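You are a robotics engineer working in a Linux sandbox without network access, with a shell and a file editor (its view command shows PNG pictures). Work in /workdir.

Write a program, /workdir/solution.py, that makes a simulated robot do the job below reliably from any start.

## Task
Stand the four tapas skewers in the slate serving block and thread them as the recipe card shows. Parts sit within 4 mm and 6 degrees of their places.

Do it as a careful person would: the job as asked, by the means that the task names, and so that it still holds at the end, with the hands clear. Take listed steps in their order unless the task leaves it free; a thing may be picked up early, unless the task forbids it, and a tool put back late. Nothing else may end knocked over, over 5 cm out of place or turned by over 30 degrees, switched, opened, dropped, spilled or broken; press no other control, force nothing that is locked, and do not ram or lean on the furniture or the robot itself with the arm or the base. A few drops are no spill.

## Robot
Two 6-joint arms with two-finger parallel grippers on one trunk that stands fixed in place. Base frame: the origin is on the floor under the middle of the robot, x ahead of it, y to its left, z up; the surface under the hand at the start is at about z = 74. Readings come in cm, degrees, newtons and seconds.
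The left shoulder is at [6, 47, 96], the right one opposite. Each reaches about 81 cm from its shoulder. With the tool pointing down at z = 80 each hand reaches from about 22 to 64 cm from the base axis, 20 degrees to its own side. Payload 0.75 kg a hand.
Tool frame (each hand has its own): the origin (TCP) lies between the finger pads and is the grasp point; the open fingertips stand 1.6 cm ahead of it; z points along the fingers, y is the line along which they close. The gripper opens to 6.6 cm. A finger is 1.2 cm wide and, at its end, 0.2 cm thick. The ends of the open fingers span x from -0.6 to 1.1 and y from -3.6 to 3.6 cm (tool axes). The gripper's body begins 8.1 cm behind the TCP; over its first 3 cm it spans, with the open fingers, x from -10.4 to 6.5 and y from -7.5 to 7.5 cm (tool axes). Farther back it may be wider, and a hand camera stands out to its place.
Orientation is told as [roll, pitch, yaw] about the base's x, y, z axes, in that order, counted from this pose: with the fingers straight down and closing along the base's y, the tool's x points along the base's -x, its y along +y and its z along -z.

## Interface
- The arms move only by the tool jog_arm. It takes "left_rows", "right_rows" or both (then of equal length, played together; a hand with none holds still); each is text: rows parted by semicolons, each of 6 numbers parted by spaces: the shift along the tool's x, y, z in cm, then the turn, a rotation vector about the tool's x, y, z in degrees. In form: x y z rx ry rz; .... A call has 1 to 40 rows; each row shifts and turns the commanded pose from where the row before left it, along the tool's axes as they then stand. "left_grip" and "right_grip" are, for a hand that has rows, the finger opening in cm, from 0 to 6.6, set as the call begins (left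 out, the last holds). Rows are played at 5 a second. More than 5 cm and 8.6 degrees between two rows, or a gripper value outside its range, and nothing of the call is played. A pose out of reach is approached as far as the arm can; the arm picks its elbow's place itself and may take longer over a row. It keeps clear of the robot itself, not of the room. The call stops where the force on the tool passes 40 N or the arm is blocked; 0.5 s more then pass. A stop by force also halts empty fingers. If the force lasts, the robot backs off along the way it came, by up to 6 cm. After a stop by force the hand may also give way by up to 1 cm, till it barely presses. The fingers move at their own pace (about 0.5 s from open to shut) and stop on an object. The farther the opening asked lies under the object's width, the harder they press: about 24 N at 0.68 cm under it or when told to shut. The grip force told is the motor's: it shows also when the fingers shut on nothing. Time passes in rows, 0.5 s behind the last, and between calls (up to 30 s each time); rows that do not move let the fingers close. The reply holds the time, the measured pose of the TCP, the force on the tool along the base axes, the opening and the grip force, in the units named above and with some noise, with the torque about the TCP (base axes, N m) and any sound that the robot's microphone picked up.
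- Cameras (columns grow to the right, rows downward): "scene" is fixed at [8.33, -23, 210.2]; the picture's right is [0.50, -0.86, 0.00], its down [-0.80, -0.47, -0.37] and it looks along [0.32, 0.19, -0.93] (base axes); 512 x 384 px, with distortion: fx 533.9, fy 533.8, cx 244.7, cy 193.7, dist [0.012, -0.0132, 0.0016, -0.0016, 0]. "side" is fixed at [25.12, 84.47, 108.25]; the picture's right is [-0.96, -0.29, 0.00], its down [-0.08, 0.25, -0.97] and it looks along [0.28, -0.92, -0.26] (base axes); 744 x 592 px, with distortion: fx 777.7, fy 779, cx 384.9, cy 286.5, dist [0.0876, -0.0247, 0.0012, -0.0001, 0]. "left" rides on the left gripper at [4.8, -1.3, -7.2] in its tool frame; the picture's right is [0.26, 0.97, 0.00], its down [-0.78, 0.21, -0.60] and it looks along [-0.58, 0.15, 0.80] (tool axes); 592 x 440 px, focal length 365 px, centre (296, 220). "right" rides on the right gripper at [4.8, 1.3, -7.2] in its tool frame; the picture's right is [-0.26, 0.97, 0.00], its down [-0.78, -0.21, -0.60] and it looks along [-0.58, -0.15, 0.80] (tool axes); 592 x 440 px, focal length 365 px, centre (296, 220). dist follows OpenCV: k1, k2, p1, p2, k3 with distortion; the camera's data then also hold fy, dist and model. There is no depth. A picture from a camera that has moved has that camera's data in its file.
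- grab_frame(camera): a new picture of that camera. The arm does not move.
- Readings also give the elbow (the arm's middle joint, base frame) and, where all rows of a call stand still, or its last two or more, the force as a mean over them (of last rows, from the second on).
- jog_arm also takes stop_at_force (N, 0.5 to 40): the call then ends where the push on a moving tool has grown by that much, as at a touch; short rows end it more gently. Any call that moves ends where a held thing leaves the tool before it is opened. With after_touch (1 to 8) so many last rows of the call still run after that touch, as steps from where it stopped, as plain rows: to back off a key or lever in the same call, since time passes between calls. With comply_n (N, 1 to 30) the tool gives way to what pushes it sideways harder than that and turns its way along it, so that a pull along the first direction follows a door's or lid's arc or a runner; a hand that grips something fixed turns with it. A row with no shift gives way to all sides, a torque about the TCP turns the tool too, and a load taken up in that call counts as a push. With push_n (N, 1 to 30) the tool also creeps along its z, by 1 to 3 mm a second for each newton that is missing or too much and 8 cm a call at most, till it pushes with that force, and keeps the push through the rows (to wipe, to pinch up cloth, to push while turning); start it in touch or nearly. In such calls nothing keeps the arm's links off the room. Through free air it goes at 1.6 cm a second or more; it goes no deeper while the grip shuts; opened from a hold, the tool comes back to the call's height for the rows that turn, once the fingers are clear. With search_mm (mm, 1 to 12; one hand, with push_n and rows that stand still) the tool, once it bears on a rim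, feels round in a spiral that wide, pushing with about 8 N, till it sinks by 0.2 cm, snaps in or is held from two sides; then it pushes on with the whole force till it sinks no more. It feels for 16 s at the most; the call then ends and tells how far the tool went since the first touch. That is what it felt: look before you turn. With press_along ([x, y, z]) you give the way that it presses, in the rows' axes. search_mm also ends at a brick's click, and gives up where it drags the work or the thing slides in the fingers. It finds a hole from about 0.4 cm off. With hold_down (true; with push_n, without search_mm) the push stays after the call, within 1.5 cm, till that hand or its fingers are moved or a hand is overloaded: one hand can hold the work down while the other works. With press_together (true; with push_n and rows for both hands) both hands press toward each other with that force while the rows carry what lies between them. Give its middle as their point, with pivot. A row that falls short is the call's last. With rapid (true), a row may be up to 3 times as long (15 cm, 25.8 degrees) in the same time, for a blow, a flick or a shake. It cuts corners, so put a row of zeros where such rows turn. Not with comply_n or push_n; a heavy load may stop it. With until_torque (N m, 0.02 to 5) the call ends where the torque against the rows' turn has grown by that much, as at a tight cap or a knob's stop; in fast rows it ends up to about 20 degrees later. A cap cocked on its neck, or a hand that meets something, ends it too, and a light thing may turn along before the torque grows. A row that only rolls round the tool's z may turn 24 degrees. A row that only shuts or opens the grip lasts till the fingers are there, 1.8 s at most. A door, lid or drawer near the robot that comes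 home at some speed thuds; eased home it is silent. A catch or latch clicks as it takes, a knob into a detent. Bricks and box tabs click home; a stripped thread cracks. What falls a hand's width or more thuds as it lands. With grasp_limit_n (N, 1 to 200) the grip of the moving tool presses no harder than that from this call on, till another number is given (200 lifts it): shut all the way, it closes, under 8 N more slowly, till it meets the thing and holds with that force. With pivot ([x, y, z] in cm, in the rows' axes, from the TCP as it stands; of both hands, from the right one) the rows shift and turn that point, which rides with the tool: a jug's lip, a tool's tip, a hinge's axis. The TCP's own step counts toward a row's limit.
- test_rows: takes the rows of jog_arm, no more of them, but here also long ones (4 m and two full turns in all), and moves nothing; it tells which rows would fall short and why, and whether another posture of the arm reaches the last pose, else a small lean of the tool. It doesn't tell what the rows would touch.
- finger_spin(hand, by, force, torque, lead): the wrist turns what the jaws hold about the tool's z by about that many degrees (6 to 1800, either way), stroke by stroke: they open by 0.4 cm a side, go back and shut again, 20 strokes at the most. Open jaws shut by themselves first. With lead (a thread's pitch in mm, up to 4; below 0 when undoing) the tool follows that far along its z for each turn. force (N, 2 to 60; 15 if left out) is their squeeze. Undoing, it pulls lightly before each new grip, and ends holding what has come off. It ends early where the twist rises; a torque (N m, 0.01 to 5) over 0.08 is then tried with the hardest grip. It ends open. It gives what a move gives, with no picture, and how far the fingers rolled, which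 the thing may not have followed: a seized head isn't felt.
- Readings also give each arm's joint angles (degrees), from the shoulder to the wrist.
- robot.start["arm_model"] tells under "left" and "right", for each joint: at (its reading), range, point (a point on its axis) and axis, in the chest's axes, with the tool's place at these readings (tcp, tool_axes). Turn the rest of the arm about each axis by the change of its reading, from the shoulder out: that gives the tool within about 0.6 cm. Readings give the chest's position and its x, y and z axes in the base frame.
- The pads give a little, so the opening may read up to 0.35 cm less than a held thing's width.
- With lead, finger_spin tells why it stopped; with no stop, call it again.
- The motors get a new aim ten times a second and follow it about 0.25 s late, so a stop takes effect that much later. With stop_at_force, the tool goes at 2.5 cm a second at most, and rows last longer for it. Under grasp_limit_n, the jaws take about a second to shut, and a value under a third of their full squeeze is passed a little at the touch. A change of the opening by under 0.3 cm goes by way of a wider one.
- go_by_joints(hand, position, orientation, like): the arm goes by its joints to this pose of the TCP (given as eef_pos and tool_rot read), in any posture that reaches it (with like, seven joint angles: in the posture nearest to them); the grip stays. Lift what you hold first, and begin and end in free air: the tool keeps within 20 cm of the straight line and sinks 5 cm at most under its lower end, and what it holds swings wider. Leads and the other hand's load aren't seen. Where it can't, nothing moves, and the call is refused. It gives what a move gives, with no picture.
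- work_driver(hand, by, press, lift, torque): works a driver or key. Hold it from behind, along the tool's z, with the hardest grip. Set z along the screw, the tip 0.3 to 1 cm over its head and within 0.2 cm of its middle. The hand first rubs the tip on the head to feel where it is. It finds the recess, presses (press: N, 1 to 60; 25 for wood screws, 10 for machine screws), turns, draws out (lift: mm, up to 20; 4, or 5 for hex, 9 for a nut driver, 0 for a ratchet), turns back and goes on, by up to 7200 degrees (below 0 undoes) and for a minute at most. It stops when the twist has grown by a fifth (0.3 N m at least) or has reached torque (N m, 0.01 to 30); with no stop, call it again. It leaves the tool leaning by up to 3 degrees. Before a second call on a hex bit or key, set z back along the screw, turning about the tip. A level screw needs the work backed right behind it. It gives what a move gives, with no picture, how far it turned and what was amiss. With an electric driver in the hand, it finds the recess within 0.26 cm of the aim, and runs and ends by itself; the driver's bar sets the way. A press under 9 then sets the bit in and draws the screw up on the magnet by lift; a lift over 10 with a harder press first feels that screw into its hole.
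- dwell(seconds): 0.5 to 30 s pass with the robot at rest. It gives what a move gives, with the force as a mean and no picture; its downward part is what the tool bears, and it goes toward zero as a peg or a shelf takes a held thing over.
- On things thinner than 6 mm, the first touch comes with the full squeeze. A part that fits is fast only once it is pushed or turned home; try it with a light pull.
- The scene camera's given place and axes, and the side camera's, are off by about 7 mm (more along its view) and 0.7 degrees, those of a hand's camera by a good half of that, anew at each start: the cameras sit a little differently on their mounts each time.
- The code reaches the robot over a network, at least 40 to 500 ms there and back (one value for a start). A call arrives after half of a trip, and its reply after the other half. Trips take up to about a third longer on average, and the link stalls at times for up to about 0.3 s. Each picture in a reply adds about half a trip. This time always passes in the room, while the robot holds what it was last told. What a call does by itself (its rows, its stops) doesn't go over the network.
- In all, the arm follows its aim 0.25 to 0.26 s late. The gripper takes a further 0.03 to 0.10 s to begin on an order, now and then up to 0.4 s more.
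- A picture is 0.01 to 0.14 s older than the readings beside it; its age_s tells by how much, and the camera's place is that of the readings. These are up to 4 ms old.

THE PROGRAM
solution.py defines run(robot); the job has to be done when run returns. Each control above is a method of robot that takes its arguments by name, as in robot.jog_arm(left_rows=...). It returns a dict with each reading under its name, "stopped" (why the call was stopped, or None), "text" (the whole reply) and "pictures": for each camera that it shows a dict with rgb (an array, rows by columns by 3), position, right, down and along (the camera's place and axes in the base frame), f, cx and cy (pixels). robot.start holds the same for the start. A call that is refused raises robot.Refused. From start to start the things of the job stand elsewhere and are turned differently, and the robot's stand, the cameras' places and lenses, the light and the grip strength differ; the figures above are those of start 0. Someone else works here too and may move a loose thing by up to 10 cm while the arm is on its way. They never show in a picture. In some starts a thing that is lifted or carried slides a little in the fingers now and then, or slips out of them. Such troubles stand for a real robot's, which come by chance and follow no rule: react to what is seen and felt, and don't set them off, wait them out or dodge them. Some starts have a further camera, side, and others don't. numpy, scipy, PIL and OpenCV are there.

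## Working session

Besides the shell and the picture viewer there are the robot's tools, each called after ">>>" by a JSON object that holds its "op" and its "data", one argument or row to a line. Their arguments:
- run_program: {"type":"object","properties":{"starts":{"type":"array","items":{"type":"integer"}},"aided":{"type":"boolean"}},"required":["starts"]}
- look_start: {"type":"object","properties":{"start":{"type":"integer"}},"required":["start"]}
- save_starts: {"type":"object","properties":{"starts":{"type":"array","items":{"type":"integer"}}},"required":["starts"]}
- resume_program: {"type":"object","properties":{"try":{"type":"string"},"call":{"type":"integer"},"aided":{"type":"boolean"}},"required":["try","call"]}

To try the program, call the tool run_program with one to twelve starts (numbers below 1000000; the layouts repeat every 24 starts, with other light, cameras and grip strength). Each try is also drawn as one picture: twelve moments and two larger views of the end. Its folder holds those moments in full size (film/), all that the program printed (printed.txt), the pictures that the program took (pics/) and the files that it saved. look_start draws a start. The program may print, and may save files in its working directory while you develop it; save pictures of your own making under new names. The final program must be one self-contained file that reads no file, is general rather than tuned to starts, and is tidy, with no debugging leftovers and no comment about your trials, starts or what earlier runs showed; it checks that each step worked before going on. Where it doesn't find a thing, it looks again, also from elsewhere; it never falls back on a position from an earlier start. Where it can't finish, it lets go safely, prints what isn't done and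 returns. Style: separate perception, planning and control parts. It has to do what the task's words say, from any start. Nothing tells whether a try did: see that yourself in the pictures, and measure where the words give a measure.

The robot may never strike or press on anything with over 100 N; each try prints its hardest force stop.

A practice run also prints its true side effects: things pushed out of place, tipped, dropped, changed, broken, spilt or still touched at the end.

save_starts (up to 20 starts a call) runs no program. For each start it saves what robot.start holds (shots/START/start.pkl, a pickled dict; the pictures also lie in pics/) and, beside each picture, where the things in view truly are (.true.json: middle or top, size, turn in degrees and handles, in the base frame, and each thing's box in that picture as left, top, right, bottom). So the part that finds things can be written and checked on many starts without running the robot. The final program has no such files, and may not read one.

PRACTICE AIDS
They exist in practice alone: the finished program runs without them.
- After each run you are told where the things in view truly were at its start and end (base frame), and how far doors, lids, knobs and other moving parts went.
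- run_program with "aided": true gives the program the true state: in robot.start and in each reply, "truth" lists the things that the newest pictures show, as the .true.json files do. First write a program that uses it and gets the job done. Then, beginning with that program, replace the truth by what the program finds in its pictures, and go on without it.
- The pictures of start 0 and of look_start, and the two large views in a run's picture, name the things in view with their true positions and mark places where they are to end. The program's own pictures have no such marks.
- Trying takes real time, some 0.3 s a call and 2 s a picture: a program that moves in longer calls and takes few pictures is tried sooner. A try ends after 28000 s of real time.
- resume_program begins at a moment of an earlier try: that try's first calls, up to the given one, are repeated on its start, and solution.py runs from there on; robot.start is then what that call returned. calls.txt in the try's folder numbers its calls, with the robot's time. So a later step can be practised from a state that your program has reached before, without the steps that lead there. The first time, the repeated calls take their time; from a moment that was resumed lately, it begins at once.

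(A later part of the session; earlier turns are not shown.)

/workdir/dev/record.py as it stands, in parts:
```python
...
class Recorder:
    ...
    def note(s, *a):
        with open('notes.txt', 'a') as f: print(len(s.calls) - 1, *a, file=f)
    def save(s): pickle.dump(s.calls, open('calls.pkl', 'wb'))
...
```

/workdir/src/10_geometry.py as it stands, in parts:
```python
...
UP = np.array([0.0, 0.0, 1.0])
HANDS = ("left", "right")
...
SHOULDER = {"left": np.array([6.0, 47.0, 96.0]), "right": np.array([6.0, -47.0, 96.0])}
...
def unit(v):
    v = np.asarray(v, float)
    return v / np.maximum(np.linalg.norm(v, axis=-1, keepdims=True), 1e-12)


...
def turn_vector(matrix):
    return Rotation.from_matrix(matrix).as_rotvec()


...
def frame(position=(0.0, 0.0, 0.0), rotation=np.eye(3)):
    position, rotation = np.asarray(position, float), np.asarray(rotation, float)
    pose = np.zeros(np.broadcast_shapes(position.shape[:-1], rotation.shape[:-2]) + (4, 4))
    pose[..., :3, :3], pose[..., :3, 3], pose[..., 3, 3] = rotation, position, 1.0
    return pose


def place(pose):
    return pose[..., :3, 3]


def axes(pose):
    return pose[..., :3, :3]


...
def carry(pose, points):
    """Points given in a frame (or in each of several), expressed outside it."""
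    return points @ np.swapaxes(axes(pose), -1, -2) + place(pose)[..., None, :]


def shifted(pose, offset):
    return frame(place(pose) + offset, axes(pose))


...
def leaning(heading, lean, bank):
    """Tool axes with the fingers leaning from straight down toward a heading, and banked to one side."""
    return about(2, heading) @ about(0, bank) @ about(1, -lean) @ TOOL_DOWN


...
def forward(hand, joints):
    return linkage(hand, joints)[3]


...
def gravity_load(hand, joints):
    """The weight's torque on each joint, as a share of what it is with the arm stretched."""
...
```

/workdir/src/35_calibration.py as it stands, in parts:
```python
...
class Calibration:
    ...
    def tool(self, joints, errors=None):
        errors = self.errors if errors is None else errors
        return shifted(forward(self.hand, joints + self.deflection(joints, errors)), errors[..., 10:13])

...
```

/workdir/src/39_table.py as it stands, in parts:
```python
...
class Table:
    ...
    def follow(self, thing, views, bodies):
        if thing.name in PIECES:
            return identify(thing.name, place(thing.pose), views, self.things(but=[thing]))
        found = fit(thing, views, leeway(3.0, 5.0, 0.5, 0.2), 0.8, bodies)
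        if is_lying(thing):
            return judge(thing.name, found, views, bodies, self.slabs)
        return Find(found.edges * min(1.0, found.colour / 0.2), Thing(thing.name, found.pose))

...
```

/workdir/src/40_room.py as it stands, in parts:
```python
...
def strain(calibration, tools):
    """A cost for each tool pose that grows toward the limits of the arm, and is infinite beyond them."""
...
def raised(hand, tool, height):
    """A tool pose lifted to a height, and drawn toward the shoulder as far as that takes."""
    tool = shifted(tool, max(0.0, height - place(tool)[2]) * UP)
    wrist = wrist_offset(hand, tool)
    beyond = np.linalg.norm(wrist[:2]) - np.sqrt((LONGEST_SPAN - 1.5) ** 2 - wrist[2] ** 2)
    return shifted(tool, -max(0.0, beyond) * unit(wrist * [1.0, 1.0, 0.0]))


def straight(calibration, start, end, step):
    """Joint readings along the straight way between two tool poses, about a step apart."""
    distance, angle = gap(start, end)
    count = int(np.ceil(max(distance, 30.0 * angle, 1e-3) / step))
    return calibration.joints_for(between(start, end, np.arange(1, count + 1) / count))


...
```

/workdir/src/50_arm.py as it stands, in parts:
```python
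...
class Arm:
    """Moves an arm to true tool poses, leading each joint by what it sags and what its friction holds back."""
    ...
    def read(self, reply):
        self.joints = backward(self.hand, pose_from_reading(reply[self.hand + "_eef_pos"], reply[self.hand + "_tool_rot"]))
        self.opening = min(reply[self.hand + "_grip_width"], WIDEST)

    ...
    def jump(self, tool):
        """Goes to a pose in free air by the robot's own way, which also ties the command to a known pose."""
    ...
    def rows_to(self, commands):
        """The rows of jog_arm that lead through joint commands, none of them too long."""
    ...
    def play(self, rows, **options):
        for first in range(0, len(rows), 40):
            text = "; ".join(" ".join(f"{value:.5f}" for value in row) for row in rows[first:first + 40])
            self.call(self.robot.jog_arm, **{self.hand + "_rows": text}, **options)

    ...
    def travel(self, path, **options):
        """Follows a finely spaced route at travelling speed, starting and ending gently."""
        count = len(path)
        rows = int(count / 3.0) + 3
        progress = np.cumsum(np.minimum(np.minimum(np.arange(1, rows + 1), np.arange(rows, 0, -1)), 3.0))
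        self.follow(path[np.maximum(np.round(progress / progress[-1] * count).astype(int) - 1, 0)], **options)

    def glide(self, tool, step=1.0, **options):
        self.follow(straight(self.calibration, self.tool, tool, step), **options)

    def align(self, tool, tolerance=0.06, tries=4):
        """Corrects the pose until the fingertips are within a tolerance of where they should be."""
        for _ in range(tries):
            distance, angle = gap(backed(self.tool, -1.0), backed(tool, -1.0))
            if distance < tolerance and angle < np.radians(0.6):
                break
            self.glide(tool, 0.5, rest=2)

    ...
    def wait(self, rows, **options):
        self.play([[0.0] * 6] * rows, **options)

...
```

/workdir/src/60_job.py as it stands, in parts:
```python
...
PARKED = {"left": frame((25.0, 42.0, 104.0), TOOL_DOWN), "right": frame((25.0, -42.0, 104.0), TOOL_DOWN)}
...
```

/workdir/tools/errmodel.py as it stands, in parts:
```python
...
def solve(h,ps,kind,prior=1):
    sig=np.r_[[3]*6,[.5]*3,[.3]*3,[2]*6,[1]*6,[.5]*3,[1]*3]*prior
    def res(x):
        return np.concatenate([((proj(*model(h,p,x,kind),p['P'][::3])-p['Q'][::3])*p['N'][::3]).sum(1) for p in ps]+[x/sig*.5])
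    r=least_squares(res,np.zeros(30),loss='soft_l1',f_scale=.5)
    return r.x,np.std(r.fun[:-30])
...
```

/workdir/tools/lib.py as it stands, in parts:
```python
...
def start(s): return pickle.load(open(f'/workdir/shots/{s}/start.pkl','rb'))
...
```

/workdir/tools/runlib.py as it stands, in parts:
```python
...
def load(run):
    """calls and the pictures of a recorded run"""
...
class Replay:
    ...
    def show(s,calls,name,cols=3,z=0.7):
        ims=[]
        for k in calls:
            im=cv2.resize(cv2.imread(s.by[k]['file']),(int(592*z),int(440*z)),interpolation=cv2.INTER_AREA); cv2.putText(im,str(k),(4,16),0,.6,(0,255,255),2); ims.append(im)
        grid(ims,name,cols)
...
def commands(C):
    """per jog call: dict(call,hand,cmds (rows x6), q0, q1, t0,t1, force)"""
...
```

```bash
cd /workdir; cat > /tmp/a.py <<'E'
from runlib import *
np.set_printoptions(precision=2,suppress=True,linewidth=200,floatmode='fixed',sign=' ')
def jac(h,q):
    T=forward(h,q); J=[]
    for i in range(6):
        T2=forward(h,q+1e-5*np.eye(6)[i]); J.append(np.r_[(place(T2)-place(T))/100,turn_vector(axes(T2)@axes(T).T)]/1e-5)
    return np.array(J)
R=Replay('013_start20'); D=commands(R.C); X=[];Y=[];G=[];K=[]
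for d in D:
    h=d['hand']; r=R.C[d['call']][2]
    if h!='right' or h+'_mean force' not in r or d['stopped']: continue
    tau=jac(h,d['q1'])@np.r_[r[h+'_mean force'],r[h+'_wrist_torque']]
    X.append(np.degrees(d['q1']-d['cmds'][-1])); Y.append(tau); G.append(gravity_load(h,d['q1'])); K.append(d['call'])
X,Y,G=map(np.array,(X,Y,G)); res=[]
for i in range(6):
    A=np.c_[Y[:,i],G[:,i],np.ones(len(X))]; w=np.linalg.lstsq(A,X[:,i],rcond=None)[0]; res.append(X[:,i]-A@w); print(i,w,'lag std %.2f res %.2f tau std %.2f'%(X[:,i].std(),res[-1].std(),Y[:,i].std()))
res=np.array(res).T
for k,x,y,e in zip(K,X,Y,res):
    if 264<=k<=277 or 446<=k<=456: print(k,'lag',x,'tau',y,'res',e)
E
./py /tmp/a.py | cut -c1-600
```

```text
0 [ 0.06  0.00 -0.01] lag std 0.21 res 0.21 tau std 0.32
1 [ 0.46  0.93  0.38] lag std 0.81 res 0.74 tau std 0.61
2 [ 0.27  0.24  0.05] lag std 0.51 res 0.44 tau std 0.99
3 [ 0.49  0.54 -0.05] lag std 0.30 res 0.25 tau std 0.08
4 [-0.02  0.39  0.05] lag std 0.37 res 0.35 tau std 0.80
5 [ 0.59  0.00  0.06] lag std 0.32 res 0.32 tau std 0.03
264 lag [-0.15  1.07 -0.34 -0.10  0.67  0.09] tau [ 0.69  0.91  1.62  0.10  1.52  0.00] res [-0.18 -0.56 -1.04  0.04  0.51  0.03]
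266 lag [-0.37  2.56 -0.39 -0.06  0.77 -0.09] tau [-0.19  0.87  0.08 -0.07 -0.45 -0.01] res [-0.35  0.94 -0.67  0.15  0.56 -0.14]
267 lag [-0.39  1.16 -0.63 -0.19  0.75 -0.15] tau [-0.04  0.09  0.33  0.01  0.30 -0.00] res [-0.38 -0.10 -0.98 -0.02  0.56 -0.21]
268 lag [-0.39  2.62 -0.36 -0.06  0.45 -0.21] tau [-0.06  0.09 -0.47 -0.01 -0.61  0.01] res [-0.38  1.36 -0.49  0.12  0.25 -0.27]
269 lag [-0.37  2.70 -0.50  0.21  0.49 -0.04] tau [-0.17  0.06 -0.83  0.01 -1.02  0.03] res [-0.36  1.46 -0.54  0.38  0.27 -0.11]
270 lag [-0.27  2.84 -1.05 -0.34  0.76  0.23] tau [-0.14  0.72  0.08 -0.02 -0.36  0.04] res [-0.26  1.29 -1.33 -0.16  0.56  0.15]
272 lag [-0.13  2.66 -1.05 -0.16  1.10  0.12] tau [ 0.11  0.70  0.39 -0.09  0.04 -0.02] res [-0.13  1.12 -1.41  0.06  0.91  0.07]
273 lag [-0.17  1.40 -1.17 -0.10  1.20 -0.20] tau [ 0.35  0.13  0.75 -0.01  0.90 -0.04] res [-0.19  0.12 -1.64  0.09  1.02 -0.23]
274 lag [-0.23  2.91 -1.98 -0.25  1.74  0.08] tau [ 0.05  1.04  0.86 -0.10  0.42 -0.03] res [-0.23  1.22 -2.48 -0.02  1.55  0.04]
275 lag [-0.34  3.00 -1.81 -0.31  1.60  0.41] tau [ 0.29  1.04  0.68  0.04  0.18 -0.00] res [-0.35  1.30 -2.26 -0.15  1.41  0.36]
276 lag [-0.34  2.98 -0.84 -0.31  0.71  0.13] tau [-0.51 -0.37 -1.73 -0.04 -1.84  0.00] res [-0.31  1.93 -0.63 -0.12  0.48  0.08]
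277 lag [-0.15  0.73 -0.91 -0.08  0.35  0.07] tau [-0.32 -5.61 -3.85  0.27 -1.32 -0.00] res [-0.13  2.07 -0.13 -0.03  0.13  0.02]
446 lag [-0.08  2.40 -0.72 -0.26  0.72  0.49] tau [-0.54 -0.11 -1.05 -0.02 -1.01  0.00] res [-0.04  1.25 -0.69 -0.01  0.51  0.43]
447 lag [-0.09  2.50 -0.55 -0.18  0.69  0.09] tau [-0.61 -0.01 -1.30 -0.05 -1.31 -0.03] res [-0.05  1.31 -0.46  0.08  0.48  0.05]
448 lag [-0.10  2.54 -0.04 -0.21  0.51 -0.10] tau [-0.62  0.57 -0.52 -0.14 -0.79 -0.01] res [-0.06  1.08 -0.15  0.10  0.31 -0.15]
449 lag [-0.11  2.57 -0.33 -0.25  0.41 -0.01] tau [-0.61 -0.16 -1.53  0.07 -1.47  0.02] res [-0.07  1.44 -0.17 -0.05  0.19 -0.08]
450 lag [-0.08  2.41  0.68 -0.33 -0.20  0.02] tau [-0.04  1.08  0.18 -0.08 -0.39 -0.01] res [-0.07  0.72  0.38 -0.05 -0.39 -0.04]
452 lag [-0.10  0.64 -0.24 -0.34  0.23  0.00] tau [ 0.00 -0.34 -0.13 -0.01  0.07 -0.01] res [-0.10 -0.40 -0.46 -0.10  0.04 -0.05]
453 lag [-0.05  1.05 -0.31 -0.48  0.47  0.41] tau [ 0.52  0.31  1.24  0.05  1.10  0.03] res [-0.07 -0.30 -0.91 -0.26  0.31  0.34]
454 lag [ 0.14  2.76 -1.18 -0.60  0.95  0.30] tau [-0.41  0.06 -1.15 -0.00 -1.24 -0.01] res [ 0.17  1.53 -1.13 -0.36  0.74  0.24]
455 lag [ 0.24  2.63 -0.44 -0.45  0.62  0.02] tau [-0.62 -0.21 -1.69 -0.02 -1.58 -0.04] res [ 0.29  1.53 -0.24 -0.21  0.40 -0.01]
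456 lag [ 0.12  0.88  0.18 -0.27  0.38 -0.04] tau [ 0.51  0.48  1.02 -0.06  0.78 -0.02] res [ 0.09 -0.54 -0.35 -0.01  0.21 -0.09]
```

```bash
cd /workdir; cat tools/build.py; cat > dev/exp3.py <<'E'
def run(robot):
    R=Recorder(robot); arm=Arm(R,'right'); left=Arm(R,'left')
    left.jump(PARKED['left'])
    def rows(cmds,rest=2): arm.play(arm.rows_to(cmds)+[[0.0]*6]*rest)
    for q0 in (np.radians([45,40,-50,15,65,-30]),np.radians([40,18,-10,10,70,20])):
        arm.jump(raised('right',forward('right',q0),100.)); q=arm.command.copy()
        R.note('pose',place(arm.tool),np.degrees(q))
        for i in range(4): arm.wait(3)
        for i in range(6): rows([q+1e-5*(i%2)])
        # shoulder only, inside its dead band
        for d in (.7,-.7,.7,-.7,.7,0): rows([q+np.radians([0,d,0,0,0,0])])
        # creeping in one joint
        for j in (2,5,3):
            for i in range(8): q=q+np.radians(.15)*np.eye(6)[j]; rows([q])
            for i in range(8): q=q-np.radians(.15)*np.eye(6)[j]; rows([q])
        for i in range(6): q=q+np.radians([0,0,.3,0,0,0]); arm.jump(forward('right',q))
    R.save()
E
python3 tools/build.py dev/record.py dev/exp3.py
```

```text
import glob,sys
def source(extra=(),upto='99'):
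    fs=[f for f in sorted(glob.glob('/workdir/src/*.py')) if f.split('/')[-1][:2]<=upto]
    return ''.join(open(f).read() for f in fs+list(extra))
if __name__=='__main__':
    open('/workdir/solution.py','w').write(source(sys.argv[1:]))
```

>>> {"op": "run_program", "data": {
  "starts": [20],
  "aided": true
}}

```text
start 20: the program ran to its end; ended at 198 s after 143 calls; force stops 0; side effects: none; picture: runs/014_start20/film.png
truly, at the start (base frame, cm): slate serving block middle [47.5, 0.4, 75.7], turned 13.0 degrees; tapas skewer middle [36.5, -24.5, 80.9], turned -94.0 degrees; chorizo slice middle [46.3, 21.0, 75.8], turned -165.0 degrees; manchego cube middle [40.8, 11.9, 75.0], turned -163.0 degrees; green olive middle [65.4, -9.3, 75.2], turned 34.0 degrees; tapas skewer middle [40.7, -24.8, 80.9], turned -94.0 degrees; gherkin chunk middle [63.4, -30.4, 74.9], turned 143.0 degrees; pearl onion middle [39.6, -35.6, 74.9], turned 175.0 degrees; cherry tomato middle [48.8, -34.0, 76.4], turned 11.0 degrees; tapas skewer middle [44.9, -25.1, 80.9], turned -94.0 degrees; chorizo slice middle [65.1, 10.5, 74.6], turned 38.0 degrees; manchego cube middle [55.6, 31.3, 75.0], turned 38.0 degrees; green olive middle [63.8, 19.1, 76.4], turned -101.0 degrees; tapas skewer middle [49.1, -25.4, 80.9], turned -94.0 degrees; gherkin chunk middle [40.6, -10.3, 74.9], turned 151.0 degrees; pearl onion middle [55.6, -19.5, 74.9], turned -116.0 degrees
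truly, at the end (base frame, cm): slate serving block middle [47.5, 0.4, 75.7], turned 13.0 degrees; tapas skewer middle [36.5, -24.5, 80.9], turned -94.0 degrees; chorizo slice middle [46.3, 21.0, 75.8], turned -165.0 degrees; manchego cube middle [40.8, 11.9, 75.0], turned -163.0 degrees; green olive middle [65.4, -9.3, 75.2], turned 34.0 degrees; tapas skewer middle [40.7, -24.8, 80.9], turned -94.0 degrees; gherkin chunk middle [63.4, -30.4, 74.9], turned 143.0 degrees; pearl onion middle [39.6, -35.6, 74.9], turned 175.0 degrees; cherry tomato middle [48.8, -34.0, 76.4], turned 11.0 degrees; tapas skewer middle [44.9, -25.1, 80.9], turned -94.0 degrees; chorizo slice middle [65.1, 10.5, 74.6], turned 38.0 degrees; manchego cube middle [55.6, 31.3, 75.0], turned 38.0 degrees; green olive middle [63.8, 19.1, 76.4], turned -101.0 degrees; tapas skewer middle [49.1, -25.4, 80.9], turned -94.0 degrees; gherkin chunk middle [40.6, -10.3, 74.9], turned 151.0 degrees; pearl onion middle [55.6, -19.5, 74.9], turned -116.0 degrees
```

```bash
cd /workdir; cat > /tmp/a.py <<'E'
from runlib import *
np.set_printoptions(precision=2,suppress=True,linewidth=200,floatmode='fixed',sign=' ')
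C=pickle.load(open('runs/014_start20/calls.pkl','rb')); print(open('runs/014_start20/notes.txt').read())
for d in commands(C):
    if d['call']<50 or 74<d['call']<100: print(d['call'],'dc',np.degrees(d['cmds'][-1]-d['c0'])[1:].round(1),'lag',np.degrees(d['q1']-d['cmds'][-1]))
E
./py /tmp/a.py | sed 's/ 0\.00/ ./g; s/-0\.00/ ./g' | cut -c1-600
```

```text
2 pose [ 48.13   1.9  103.44] [ 45.    39.23 -48.62  15.08  64.41 -30.18]
73 pose [ 41.4  -12.92  98.44] [ 40.    17.81 -11.14   9.92  71.31  20.24]

3 dc [ .  .  .  .  .] lag [ 0.14  0.85  0.04 -0.24  0.76  0.38]
4 dc [ .  .  .  .  .] lag [ 0.13  0.93 -0.13 -0.25  0.85  0.40]
5 dc [ .  .  .  .  .] lag [ 0.12  0.96 -0.17 -0.25  0.87  0.39]
6 dc [ .  .  .  .  .] lag [ 0.12  1.01 -0.27 -0.25  0.91  0.41]
7 dc [ .  .  .  .  .] lag [ 0.11  1.04 -0.32 -0.25  0.93  0.40]
8 dc [ .  .  .  .  .] lag [ 0.11  1.06 -0.36 -0.25  0.95  0.40]
9 dc [ .  .  .  .  .] lag [ 0.11  1.11 -0.43 -0.25  0.97  0.41]
10 dc [ .  .  .  .  .] lag [ 0.10  1.13 -0.45 -0.25  0.97  0.40]
11 dc [ .  .  .  .  .] lag [ 0.08  1.03 -0.22 -0.17  0.77  0.33]
12 dc [ .  .  .  .  .] lag [ 0.09  0.99 -0.12 -0.17  0.70  0.32]
13 dc [ 0.70  .  .  .  .] lag [ 0.10  0.51  0.24 -0.15  0.23  0.18]
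14 dc [-1.40  .  .  .  .] lag [ 0.08  1.93  0.42 -0.16  0.02  0.04]
15 dc [ 1.40  .  .  .  .] lag [ 0.06  0.49  0.73 -0.14  0.09  0.02]
16 dc [-1.40  .  .  .  .] lag [ 0.05  1.90 -0.06 -0.01  0.61  0.07]
17 dc [ 1.40  .  .  .  .] lag [ 0.05  0.57  0.30 -0.03  0.15 -0.18]
18 dc [-0.70  .  .  .  .] lag [ 0.04  1.37  0.05  .  0.44 -0.17]
19 dc [ .  0.20  .  .  .] lag [ 0.04  1.37 -0.13  .  0.46 -0.17]
20 dc [ .  0.20  .  .  .] lag [ 0.05  1.38  0.69 -0.04 -0.10 -0.23]
21 dc [ .  0.20  .  .  .] lag [ 0.05  1.36  0.59 -0.03 -0.11 -0.24]
22 dc [ .  0.20  .  .  .] lag [ 0.02  1.32  1.27  0.24 -0.55 -0.41]
23 dc [ .  0.20  .  .  .] lag [ 0.02  1.29  1.09 -0.07 -0.29  0.05]
24 dc [ .  0.20  .  .  .] lag [ 0.04  1.31  0.76 -0.10 -0.14  0.11]
25 dc [ .  0.20  .  .  .] lag [ 0.03  1.37  1.16 -0.04 -0.50 -0.07]
26 dc [ .  0.20  .  .  .] lag [ 0.05  1.33  1.05 -0.16 -0.33 -0.01]
27 dc [ . -0.20  .  .  .] lag [ 0.03  1.38  0.44 -0.26  0.11  0.11]
28 dc [ . -0.20  .  .  .] lag [ 0.04  1.26  0.29 -0.25  0.32  0.13]
29 dc [ . -0.20  .  .  .] lag [ 0.02  1.26  0.45  0.01  0.21  0.10]
30 dc [ . -0.20  .  .  .] lag [ 0.02  1.29  0.36  .  0.31  0.07]
31 dc [ . -0.20  .  .  .] lag [ 0.04  1.21  0.55 -0.06  0.20  0.13]
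32 dc [ . -0.20  .  .  .] lag [ 0.04  1.24  0.22 -0.07  0.42  0.09]
33 dc [ . -0.20  .  .  .] lag [ 0.01  1.21  0.14 -0.01  0.48  0.03]
34 dc [ . -0.20  .  .  .] lag [ 0.06  1.23  0.08 -0.14  0.48  0.09]
35 dc [ .  .  .  .  0.10] lag [ 0.06  1.30 -0.10 -0.15  0.59 -0.03]
36 dc [ .  .  .  .  0.10] lag [ 0.04  1.20  0.09 -0.08  0.42 -0.24]
37 dc [ .  .  .  .  0.10] lag [ 0.04  1.26  0.06 -0.09  0.42  0.01]
38 dc [ .  .  .  .  0.10] lag [ 0.04  1.26  0.06 -0.09  0.42 -0.14]
39 dc [ .  .  .  .  0.20] lag [ 0.04  1.26  0.06 -0.09  0.42 -0.29]
40 dc [ .  .  .  .  0.10] lag [ 0.08  1.23  0.12 -0.21  0.36  0.04]
41 dc [ .  .  .  .  0.10] lag [ 0.04  1.28  0.01 -0.10  0.46 -0.18]
42 dc [ .  .  .  .  0.10] lag [ 0.04  1.28  0.01 -0.10  0.46 -0.33]
43 dc [ .  .  .  . -0.10] lag [ 0.04  1.28  0.04 -0.09  0.44 -0.18]
44 dc [ .  .  .  . -0.10] lag [ 0.04  1.28  0.04 -0.09  0.44 -0.03]
45 dc [ .  .  .  . -0.20] lag [ 0.04  1.28  0.04 -0.09  0.44  0.12]
46 dc [ .  .  .  . -0.20] lag [ 0.04  1.23  0.80 -0.10 -0.30  0.10]
47 dc [ .  .  .  . -0.10] lag [ 0.05  1.20  0.88 -0.10 -0.35  0.24]
48 dc [ .  .  .  . -0.20] lag [ 0.03  1.19  0.87 -0.03 -0.32 -0.13]
49 dc [ .  .  .  . -0.10] lag [ 0.04  1.22  0.76 -0.04 -0.25  0.05]
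75 dc [ .  .  .  .  .] lag [ .  1.73  0.29  0.21 -0.21 -0.34]
76 dc [ .  .  .  .  .] lag [ .  1.69  0.31  0.21 -0.19 -0.34]
77 dc [ .  .  .  .  .] lag [-0.01  1.65  0.36  0.21 -0.19 -0.35]
78 dc [ .  .  .  .  .] lag [ 0.02  1.63  0.38  0.20 -0.21 -0.32]
79 dc [ .  .  .  .  .] lag [ 0.01  1.60  0.41  0.20 -0.20 -0.32]
80 dc [ .  .  .  .  .] lag [ 0.01  1.58  0.40  0.20 -0.17 -0.33]
81 dc [ .  .  .  .  .] lag [ .  1.55  0.43  0.20 -0.17 -0.33]
82 dc [ .  .  .  .  .] lag [-0.02  1.51  0.39  0.20 -0.09 -0.34]
83 dc [ .  .  .  .  .] lag [-0.02  1.48  0.42  0.20 -0.09 -0.34]
84 dc [ 0.70  .  .  .  .] lag [ .  0.76  0.49  0.14 -0.01 -0.29]
85 dc [-1.40  .  .  .  .] lag [-0.04  1.81  0.46  0.18  0.04  0.07]
86 dc [ 1.40  .  .  .  .] lag [-0.04  0.45  0.47  0.18 -0.01  0.06]
87 dc [-1.40  .  .  .  .] lag [-0.01  1.57  0.56 -0.16 -0.05  0.26]
88 dc [ 1.40  .  .  .  .] lag [ .  0.16  0.61 -0.14 -0.12 -0.06]
89 dc [-0.70  .  .  .  .] lag [ 0.01  0.89  0.55 -0.17  0.12  0.01]
90 dc [ .  0.20  .  .  .] lag [ .  0.86  0.54 -0.13 -0.20 -0.07]
91 dc [ .  0.20  .  .  .] lag [ 0.03  0.82  0.40 -0.19  0.02  0.12]
92 dc [ .  0.20  .  .  .] lag [ 0.03  0.82  0.25 -0.19  0.02  0.12]
93 dc [ .  0.20  .  .  .] lag [ 0.04  0.82  0.26 -0.21  0.08  0.16]
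94 dc [ .  0.20  .  .  .] lag [ 0.05  0.78  0.21 -0.21  0.02  0.15]
95 dc [ .  0.20  .  .  .] lag [ 0.02  0.78  0.26 -0.15 -0.07  0.10]
96 dc [ .  0.20  .  .  .] lag [ .  0.85  0.21 -0.11  0.08  .]
97 dc [ .  0.20  .  .  .] lag [ 0.02  0.76  0.39 -0.17 -0.03  0.02]
98 dc [ . -0.20  .  .  .] lag [ 0.02  0.79  0.50 -0.15  0.05  0.14]
99 dc [ . -0.20  .  .  .] lag [ 0.01  0.77  0.69 -0.15  0.03  0.13]
```

```bash
cd /workdir; cat > dev/exp3.py <<'E'
MOBILITY=np.array([1.0,0.002,1.0,0.05,1.0,0.0])
def creep(self,point,target,rest=2,gain=1.0,rows=1):
    joints=self.joints
    for _ in range(2):
        probes=carry(self.calibration.tool(np.vstack([joints,joints+1e-4*np.eye(6)])),point[None])[:,0]
        J=(probes[1:]-probes[0])/1e-4; W=MOBILITY[:,None]*J
        joints=joints+W@np.linalg.solve(J.T@W,target-probes[0])
    self.sense=np.zeros(6); self.SLACK=np.radians([0.03,0.2,0.08,0.08,0.08,0.08])
    before=self.surplus.copy()
    self.follow(np.linspace(self.joints,joints,rows+1)[1:],rest=rest); del self.SLACK
    self.surplus=before+gain*(self.surplus-before)
def run(robot):
    R=Recorder(robot); arms={h:Arm(R,h) for h in HANDS}; rng=np.random.default_rng(int(abs(robot.start['left_eef_pos'][0])*100)); out=[]
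    for a in arms.values(): a.jump(PARKED[a.hand])
    P=np.array([0.3,0,1.6])
    for h,arm in arms.items():
        n=0
        while n<7:
            spot=np.array([rng.uniform(32,58),np.sign(SHOULDER[h][1])*rng.uniform(-10,15),90.])
            hd,ln=np.meshgrid(np.radians(np.arange(0,360,10.)),np.radians(np.arange(-55,56,5.))); hd=hd.ravel(); ln=ln.ravel()
            T=frame(spot,leaning(hd,ln,0*ln))@frame(-P); c=strain(arm.calibration,T)+strain(arm.calibration,shifted(T,-6*UP))+2*(ln/.7)**2+rng.uniform(0,1,len(ln))
            if not np.isfinite(c.min()): continue
            T=T[c.argmin()]; n+=1; away=shifted(T,np.r_[rng.uniform(-3,3,2)-2*T[:2,2],6.]); away=raised(h,away,0)
            err=lambda z: carry(arm.tool,P[None])[0]-spot-z*UP
            arm.jump(away)
            for S in 'ABCD':
                arm.travel(straight(arm.calibration,arm.tool,away,1.0)); E=[]; c0=len(R.calls)
                arm.travel(straight(arm.calibration,arm.tool,shifted(T,(1.2 if S=='A' else 1.8)*UP),1.0),rest=2)
                if S=='A':
                    for z in (0.6,0.35): arm.glide(shifted(T,z*UP),0.45,rest=2); arm.align(shifted(T,z*UP)); E.append(err(z))
                    arm.glide(shifted(T,-.5*UP),0.45,rest=2); E.append(err(-.5))
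                else:
                    for z in (1.3,0.8,0.3,-0.5):
                        if S=='B': arm.glide(shifted(T,z*UP),0.45,rest=2)
                        else: creep(arm,P,spot+z*UP,gain=1.0 if S=='C' else 0.5,rows=1 if z>0 else 2)
                        E.append(err(z))
                out.append((S,h,T,np.array(E),len(R.calls)-c0))
        arm.jump(raised(h,arm.tool,100.)); arm.jump(PARKED[h])
    pickle.dump(out,open('out.pkl','wb')); R.save()
E
python3 tools/build.py dev/record.py dev/exp3.py
```

```text
(no output)
```

>>> {"op": "run_program", "data": {
  "starts": [20,7],
  "aided": true
}}

```text
start 20: the program ran to its end; ended at 706 s after 434 calls; force stops 0; side effects: none; picture: runs/015_start20/film.png
truly, at the start (base frame, cm): slate serving block middle [47.5, 0.4, 75.7], turned 13.0 degrees; tapas skewer middle [36.5, -24.5, 80.9], turned -94.0 degrees; chorizo slice middle [46.3, 21.0, 75.8], turned -165.0 degrees; manchego cube middle [40.8, 11.9, 75.0], turned -163.0 degrees; green olive middle [65.4, -9.3, 75.2], turned 34.0 degrees; tapas skewer middle [40.7, -24.8, 80.9], turned -94.0 degrees; gherkin chunk middle [63.4, -30.4, 74.9], turned 143.0 degrees; pearl onion middle [39.6, -35.6, 74.9], turned 175.0 degrees; cherry tomato middle [48.8, -34.0, 76.4], turned 11.0 degrees; tapas skewer middle [44.9, -25.1, 80.9], turned -94.0 degrees; chorizo slice middle [65.1, 10.5, 74.6], turned 38.0 degrees; manchego cube middle [55.6, 31.3, 75.0], turned 38.0 degrees; green olive middle [63.8, 19.1, 76.4], turned -101.0 degrees; tapas skewer middle [49.1, -25.4, 80.9], turned -94.0 degrees; gherkin chunk middle [40.6, -10.3, 74.9], turned 151.0 degrees; pearl onion middle [55.6, -19.5, 74.9], turned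 -116.0 degrees
truly, at the end (base frame, cm): slate serving block middle [47.5, 0.4, 75.7], turned 13.0 degrees; tapas skewer middle [36.5, -24.5, 80.9], turned -94.0 degrees; chorizo slice middle [46.3, 21.0, 75.8], turned -165.0 degrees; manchego cube middle [40.8, 11.9, 75.0], turned -163.0 degrees; green olive middle [65.4, -9.3, 75.2], turned 34.0 degrees; tapas skewer middle [40.7, -24.8, 80.9], turned -94.0 degrees; gherkin chunk middle [63.4, -30.4, 74.9], turned 143.0 degrees; pearl onion middle [39.6, -35.6, 74.9], turned 175.0 degrees; cherry tomato middle [48.8, -34.0, 76.4], turned 11.0 degrees; tapas skewer middle [44.9, -25.1, 80.9], turned -94.0 degrees; chorizo slice middle [65.1, 10.5, 74.6], turned 38.0 degrees; manchego cube middle [55.6, 31.3, 75.0], turned 38.0 degrees; green olive middle [63.8, 19.1, 76.4], turned -101.0 degrees; tapas skewer middle [49.1, -25.4, 80.9], turned -94.0 degrees; gherkin chunk middle [40.6, -10.3, 74.9], turned 151.0 degrees; pearl onion middle [55.6, -19.5, 74.9], turned -116.0 degrees

start 7: the program ran to its end; ended at 728 s after 444 calls; force stops 0; side effects: none; picture: runs/015_start7/film.png
truly, at the start (base frame, cm): slate serving block middle [44.1, -3.3, 75.7], turned -106.0 degrees; tapas skewer middle [47.3, -26.8, 80.9], turned -69.0 degrees; chorizo slice middle [60.4, 28.2, 74.6], turned 44.0 degrees; manchego cube middle [38.2, 15.3, 75.0], turned 14.0 degrees; green olive middle [43.7, 28.6, 75.2], turned -130.0 degrees; tapas skewer middle [51.3, -25.3, 80.9], turned -69.0 degrees; gherkin chunk middle [61.4, -9.7, 74.9], turned -33.0 degrees; pearl onion middle [67.7, -24.6, 74.9], turned -114.0 degrees; cherry tomato middle [55.6, -13.2, 75.2], turned 135.0 degrees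; tapas skewer middle [55.2, -23.8, 80.9], turned -69.0 degrees; chorizo slice middle [60.5, -0.8, 74.6], turned -61.0 degrees; manchego cube middle [55.3, 9.1, 75.0], turned 158.0 degrees; green olive middle [65.5, 13.7, 75.2], turned 26.0 degrees; tapas skewer middle [59.1, -22.4, 80.9], turned -69.0 degrees; gherkin chunk middle [52.0, -50.1, 74.9], turned 117.0 degrees; pearl onion middle [63.2, -35.8, 74.9], turned 6.0 degrees
truly, at the end (base frame, cm): slate serving block middle [44.1, -3.3, 75.7], turned -106.0 degrees; tapas skewer middle [47.3, -26.8, 80.9], turned -69.0 degrees; chorizo slice middle [60.4, 28.2, 74.6], turned 44.0 degrees; manchego cube middle [38.2, 15.3, 75.0], turned 14.0 degrees; green olive middle [43.7, 28.6, 75.2], turned -130.0 degrees; tapas skewer middle [51.3, -25.3, 80.9], turned -69.0 degrees; gherkin chunk middle [61.4, -9.7, 74.9], turned -33.0 degrees; pearl onion middle [67.7, -24.6, 74.9], turned -114.0 degrees; cherry tomato middle [55.6, -13.2, 75.2], turned 135.0 degrees; tapas skewer middle [55.2, -23.8, 80.9], turned -69.0 degrees; chorizo slice middle [60.5, -0.8, 74.6], turned -61.0 degrees; manchego cube middle [55.3, 9.1, 75.0], turned 158.0 degrees; green olive middle [65.5, 13.7, 75.2], turned 26.0 degrees; tapas skewer middle [59.1, -22.4, 80.9], turned -69.0 degrees; gherkin chunk middle [52.0, -50.1, 74.9], turned 117.0 degrees; pearl onion middle [63.2, -35.8, 74.9], turned 6.0 degrees
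```

```bash
cd /workdir; cat > /tmp/a.py <<'E'
from runlib import *
import sys
O=sum([pickle.load(open(f,'rb')) for f in glob.glob(f'runs/{sys.argv[1]}_*/out.pkl')],[])
for S in sorted({o[0] for o in O}):
    E=np.array([o[3] for o in O if o[0]==S]); lat=np.linalg.norm(E[...,:2],axis=-1)
    rad=np.array([unit((place(o[2])-SHOULDER[o[1]])*[1,1,0]) for o in O if o[0]==S]); r=np.einsum('nki,ni->nk',E,rad); t=np.einsum('nki,ni->nk',E,np.cross(UP,rad))
    print(S,len(E),'calls',np.mean([o[4] for o in O if o[0]==S]).round(1),'lat rms',np.sqrt((lat**2).mean(0)),'max',lat.max(0),'\n   radial',r.mean(0),r.std(0),'tang',t.std(0),'z',E[...,2].mean(0),E[...,2].std(0))
E
./py /tmp/a.py 015
```

```text
A 28 calls 10.9 lat rms [0.11 0.1  0.09] max [0.21 0.23 0.15] 
   radial [-0.    0.02  0.03] [0.07 0.08 0.07] tang [0.08 0.05 0.06] z [-0.02 -0.    0.18] [0.13 0.13 0.2 ]
B 28 calls 5.0 lat rms [0.15 0.1  0.12 0.11] max [0.33 0.2  0.28 0.21] 
   radial [0.04 0.   0.   0.02] [0.13 0.08 0.09 0.06] tang [0.06 0.06 0.07 0.08] z [ 0.01 -0.03  0.01  0.07] [0.26 0.16 0.19 0.17]
C 28 calls 5.0 lat rms [0.08 0.09 0.06 0.07] max [0.2  0.2  0.13 0.15] 
   radial [ 0.02  0.01 -0.    0.02] [0.07 0.05 0.05 0.06] tang [0.05 0.07 0.04 0.04] z [0.06 0.01 0.03 0.08] [0.24 0.21 0.16 0.2 ]
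D 28 calls 5.0 lat rms [0.11 0.1  0.07 0.08] max [0.28 0.18 0.12 0.16] 
   radial [-0.01  0.02  0.01  0.01] [0.09 0.06 0.05 0.06] tang [0.07 0.07 0.05 0.06] z [0.01 0.09 0.07 0.08] [0.21 0.2  0.18 0.19]
```

```bash
cd /workdir; cut -c1-130 runs/013_start3/notes.txt | awk '{$1=$1};1' | grep -B2 -A0 -E "!!!" | cut -c1-110 | head -64; grep -E "===|update" runs/013_start3/notes.txt | awk '{$1=$1};1' | cut -c1-120 | head -24
```

```text
116 === right skewer [ 52.65 -14.86 77.89] t0 h0 -> 1 cost 3.3 lean 25 drop 0.0 open 3.0
120 follow 0.29 skewer [ 53.39 -15.15 77.67] t1 h0 d [ 0.74 -0.28 -0.22] 2
120 !!! Setback the skewer is not where it was
--
228 === right skewer [ 53.37 -14.67 77.88] t2 h0 -> 1 cost 3.3 lean 25 drop 0.0 open 3.0
233 follow 0.35 skewer [ 53.41 -14.71 77.32] t6 h0 d [ 0.03 -0.05 -0.56] 2
233 !!! Setback the skewer is not where it was
--
290 === right skewer [ 53.35 -14.69 77.85] t3 h0 -> 1 cost 3.2 lean 25 drop 0.0 open 3.0
295 follow 0.32 skewer [ 53.62 -14.83 77.3 ] t5 h0 d [ 0.26 -0.14 -0.54] 2
295 !!! Setback the skewer is not where it was
--
367 === right skewer [ 53.48 -14.72 77.6 ] t5 h0 -> 2 cost 3.3 lean 25 drop 0.0 open 3.0
371 follow 0.56 skewer [ 53.61 -14.25 77.3 ] t7 h0 d [ 0.13 0.47 -0.3 ] 2
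373 !!! Setback the skewer has moved
--
495 lower 0.15 [-0.05 0.15 0.2 ] [0.5, 0.3, 1.3]
499 seated 0.47 gherkin [0.04 0.04 0.03] t0.4 1 TRUE [34.5, 9.5, 80.3] y-31 t0
499 !!! Setback the gherkin is not seen in its place
--
536 lower 8.55 [-0.01 -0. 0.05] [1.4, 2.2, -0.7]
537 lower 7.00 [0.11 0.05 0.68] [0.6, -0.9, 1.3]
537 !!! Setback the gherkin did not go over the skewer's tip
--
843 lower 4.87 [ 0.17 -0.13 -0.01] [5.5, 5.5, -0.8]
844 lower 3.32 [-0.08 -0.03 0.46] [-0.4, 0.0, 1.9]
844 !!! Setback the tomato did not go over the skewer's tip
--
862 held 0.79 [ 0.06 -0.02 1.08] moved 0.14 30.7 axis [-0.12 -0.01 -0.99] w 2.64
868 held 0.81 [ 0.05 -0.04 1.09] moved 0.03 0.6 axis [-0.12 -0.02 -0.99] w 2.64
868 !!! Setback a skewer is not where it was
--
885 held 0.85 [0.29 0.03 0.71] moved 0.46 14.6 axis [ 0.13 0.01 -0.99] w 2.64
891 held 0.82 [0.35 0.05 0.65] moved 0.08 2.7 axis [ 0.18 0.02 -0.98] w 2.64
891 !!! Setback a skewer is not where it was
--
901 === right tomato [58.14 -1.15 75.16] t6 h0 -> 3 cost 0.2 lean 34 drop 0.0 open 2.6
907 held 0.85 [0.36 0.05 0.63] moved 0.02 0.3 axis [ 0.19 0.02 -0.98] w 2.64
907 !!! Setback a skewer is not where it was
--
917 === right tomato [58.14 -1.15 75.16] t6 h0 -> 3 cost 0.2 lean 0 drop 0.0 open 2.6
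924 held 0.88 [0.37 0.06 0.58] moved 0.05 2.0 axis [ 0.22 0.02 -0.98] w 2.64
924 !!! Setback a skewer is not where it was
--
934 === right tomato [58.14 -1.15 75.16] t6 h0 -> 3 cost 0.2 lean 0 drop 0.0 open 2.6
941 held 0.80 [0.37 0.06 0.56] moved 0.02 1.0 axis [ 0.23 0.02 -0.97] w 2.64
941 !!! Setback a skewer is not where it was
--
1002 === right tomato [58.14 -1.15 75.16] t6 h0 -> 3 cost 0.2 lean 0 drop 0.0 open 2.6
1009 held 0.78 [0.33 0.06 0.56] moved 0.04 0.4 axis [ 0.24 0.02 -0.97] w 2.64
1009 !!! Setback a skewer is not where it was
--
1019 === right tomato [58.14 -1.15 75.16] t6 h0 -> 3 cost 0.3 lean 0 drop 0.0 open 2.6
1026 held 0.79 [0.31 0.05 0.57] moved 0.02 0.7 axis [ 0.24 0.02 -0.97] w 2.64
1026 !!! Setback a skewer is not where it was
--
1038 === right tomato [58.14 -1.15 75.16] t6 h0 -> 3 cost 0.3 lean 0 drop 0.0 open 2.6
1045 held 0.80 [0.31 0.05 0.56] moved 0.01 0.5 axis [ 0.24 0.02 -0.97] w 2.64
1045 !!! Setback a skewer is not where it was
--
1068 held 0.82 [0.23 0.04 0.68] moved 0.10 20.3 axis [ 0.14 0.01 -0.99] w 2.64
1074 held 0.86 [0.23 0.03 0.69] moved 0.02 0.4 axis [ 0.14 0.02 -0.99] w 2.64
1074 !!! Setback a skewer is not where it was
79 update 34 views; missing {} stacks [0, 0, 0, 0] blk [33.81 6.26 74. ] []
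79 === right skewer [ 56.88 -15.14 77.91] t1 h0 -> 0 cost 4.2 lean 35 drop 0.0 open 3.0
116 === right skewer [ 52.65 -14.86 77.89] t0 h0 -> 1 cost 3.3 lean 25 drop 0.0 open 3.0
132 update 3 views; missing {'skewer': 1} stacks [1, 0, 0, 0] blk [33.81 6.26 74. ] []
179 update 23 views; missing {'skewer': 1} stacks [1, 0, 0, 0] blk [33.73 6.27 74. ] []
228 update 24 views; missing {} stacks [1, 0, 0, 0] blk [33.81 6.28 74. ] []
228 === right skewer [ 53.37 -14.67 77.88] t2 h0 -> 1 cost 3.3 lean 25 drop 0.0 open 3.0
243 update 3 views; missing {'skewer': 1} stacks [1, 0, 0, 0] blk [33.86 6.29 74. ] []
290 update 23 views; missing {} stacks [1, 0, 0, 0] blk [33.84 6.31 74. ] []
290 === right skewer [ 53.35 -14.69 77.85] t3 h0 -> 1 cost 3.2 lean 25 drop 0.0 open 3.0
306 update 3 views; missing {} stacks [1, 0, 0, 0] blk [33.84 6.31 74. ] []
306 === right skewer [ 44.65 -14.37 77.79] t0 h0 -> 1 cost 3.2 lean 25 drop 0.0 open 3.0
367 === right skewer [ 53.48 -14.72 77.6 ] t5 h0 -> 2 cost 3.3 lean 25 drop 0.0 open 3.0
384 update 3 views; missing {} stacks [1, 1, 0, 0] blk [33.88 6.26 74. ] []
384 === right skewer [ 53.39 -14.62 77.71] t7 h0 -> 2 cost 3.5 lean 25 drop 0.0 open 3.0
435 === right skewer [ 48.87 -14.55 77.81] t0 h0 -> 3 cost 3.1 lean 20 drop 0.0 open 3.0
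466 === right gherkin [ 38.84 -18.26 74.93] t2 h0 -> 1 cost 2.4 lean 25 drop 0.0 open 4.0
511 update 3 views; missing {} stacks [1, 2, 1, 1] blk [33.8 6.33 74. ] []
511 === right gherkin [ 43.9 -38.95 74.9 ] t1 h0 -> 3 cost 1.1 lean 0 drop 0.0 open 4.0
547 update 3 views; missing {} stacks [1, 2, 1, 1] blk [33.79 6.27 74. ] []
547 === right gherkin [ 43.96 -38.95 75.08] t4 h0 -> 3 cost 0.3 lean 26 drop 0.0 open 2.3
567 === left chorizo [49.81 11.75 74.68] t2 h0 -> 2 cost 0.5 lean 5 drop 0.0 open 4.6
601 === left chorizo [60.69 26.24 75.83] t0 h0 -> 0 cost 1.2 lean 10 drop 0.0 open 4.6
637 === right onion [ 65.98 -28.06 74.95] t0 h0 -> 3 cost 1.1 lean 20 drop 0.0 open 3.8
```

```bash
cd /workdir; cat > /tmp/a.py <<'E'
from runlib import *
R=Replay('013_start3'); R.show([89,91,118,120,233,499],'a')
last=None
for p in R.P:
    if p['call']<400:
        s=[(x['centre'],x['tilt']) for x in p['truth'] or [] if x['name']=='tapas skewer' and abs(x['centre'][0]-53.4)<1.5 and x['centre'][1]<-10]
        if s and s!=last: print(p['call'],s); last=s
E
./py /tmp/a.py
```

```text
Traceback (most recent call last):
  File "/tmp/a.py", line 2, in <module>
    R=Replay('013_start3'); R.show([89,91,118,120,233,499],'a')
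                            ~~~~~~^^^^^^^^^^^^^^^^^^^^^^^^^^^^^
  File "/workdir/tools/runlib.py", line 55, in show
    im=cv2.resize(cv2.imread(s.by[k]['file']),(int(592*z),int(440*z)),interpolation=cv2.INTER_AREA); cv2.putText(im,str(k),(4,16),0,.6,(0,255,255),2); ims.append(im)
                             ~~~~^^^
KeyError: 89
```

View /workdir/view/a.png

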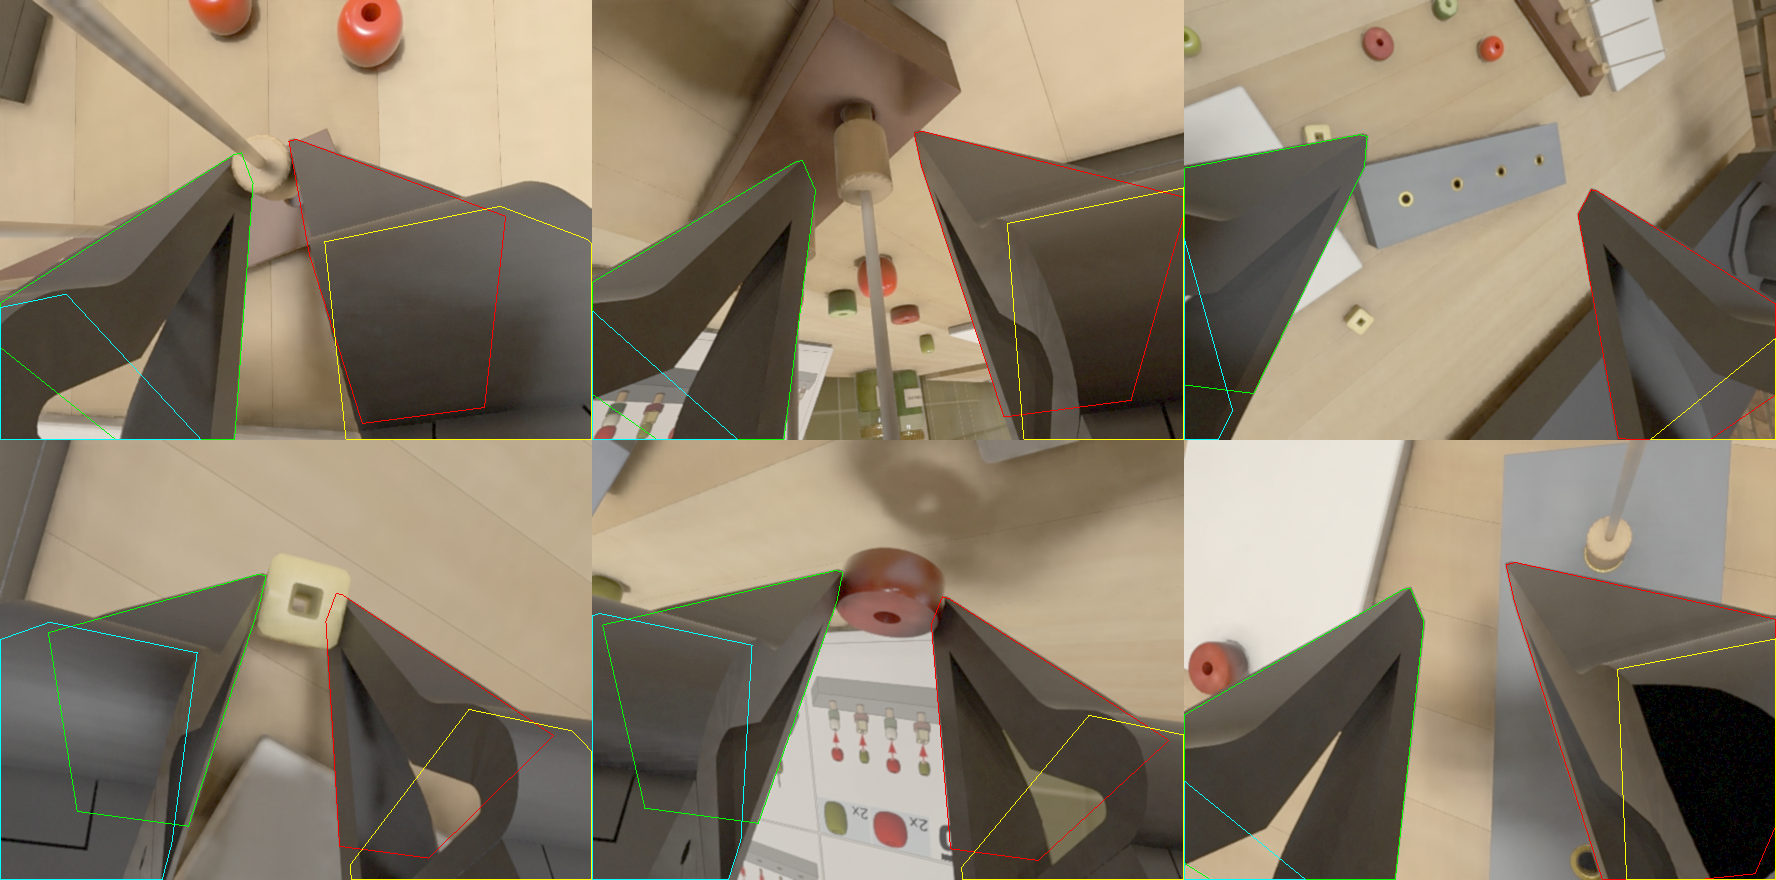

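```bash
cd /workdir; sed -i 's/R.show(\[89,91,118,120,233,499\]/print(R.pics(80,120)); R.show(R.pics(86,93)[-2:]+[118,120,233,499]/' /tmp/a.py; rm view/a.png; ./py /tmp/a.py
```

```text
[82, 84, 86, 88, 92, 94, 96, 98, 104, 112, 116, 118, 120]
5 [([53.2, -14.5, 80.9], 0)]
92 [([54.4, -14.3, 80.9], 8)]
396 [([53.8, -14.4, 84.1], 1)]
```

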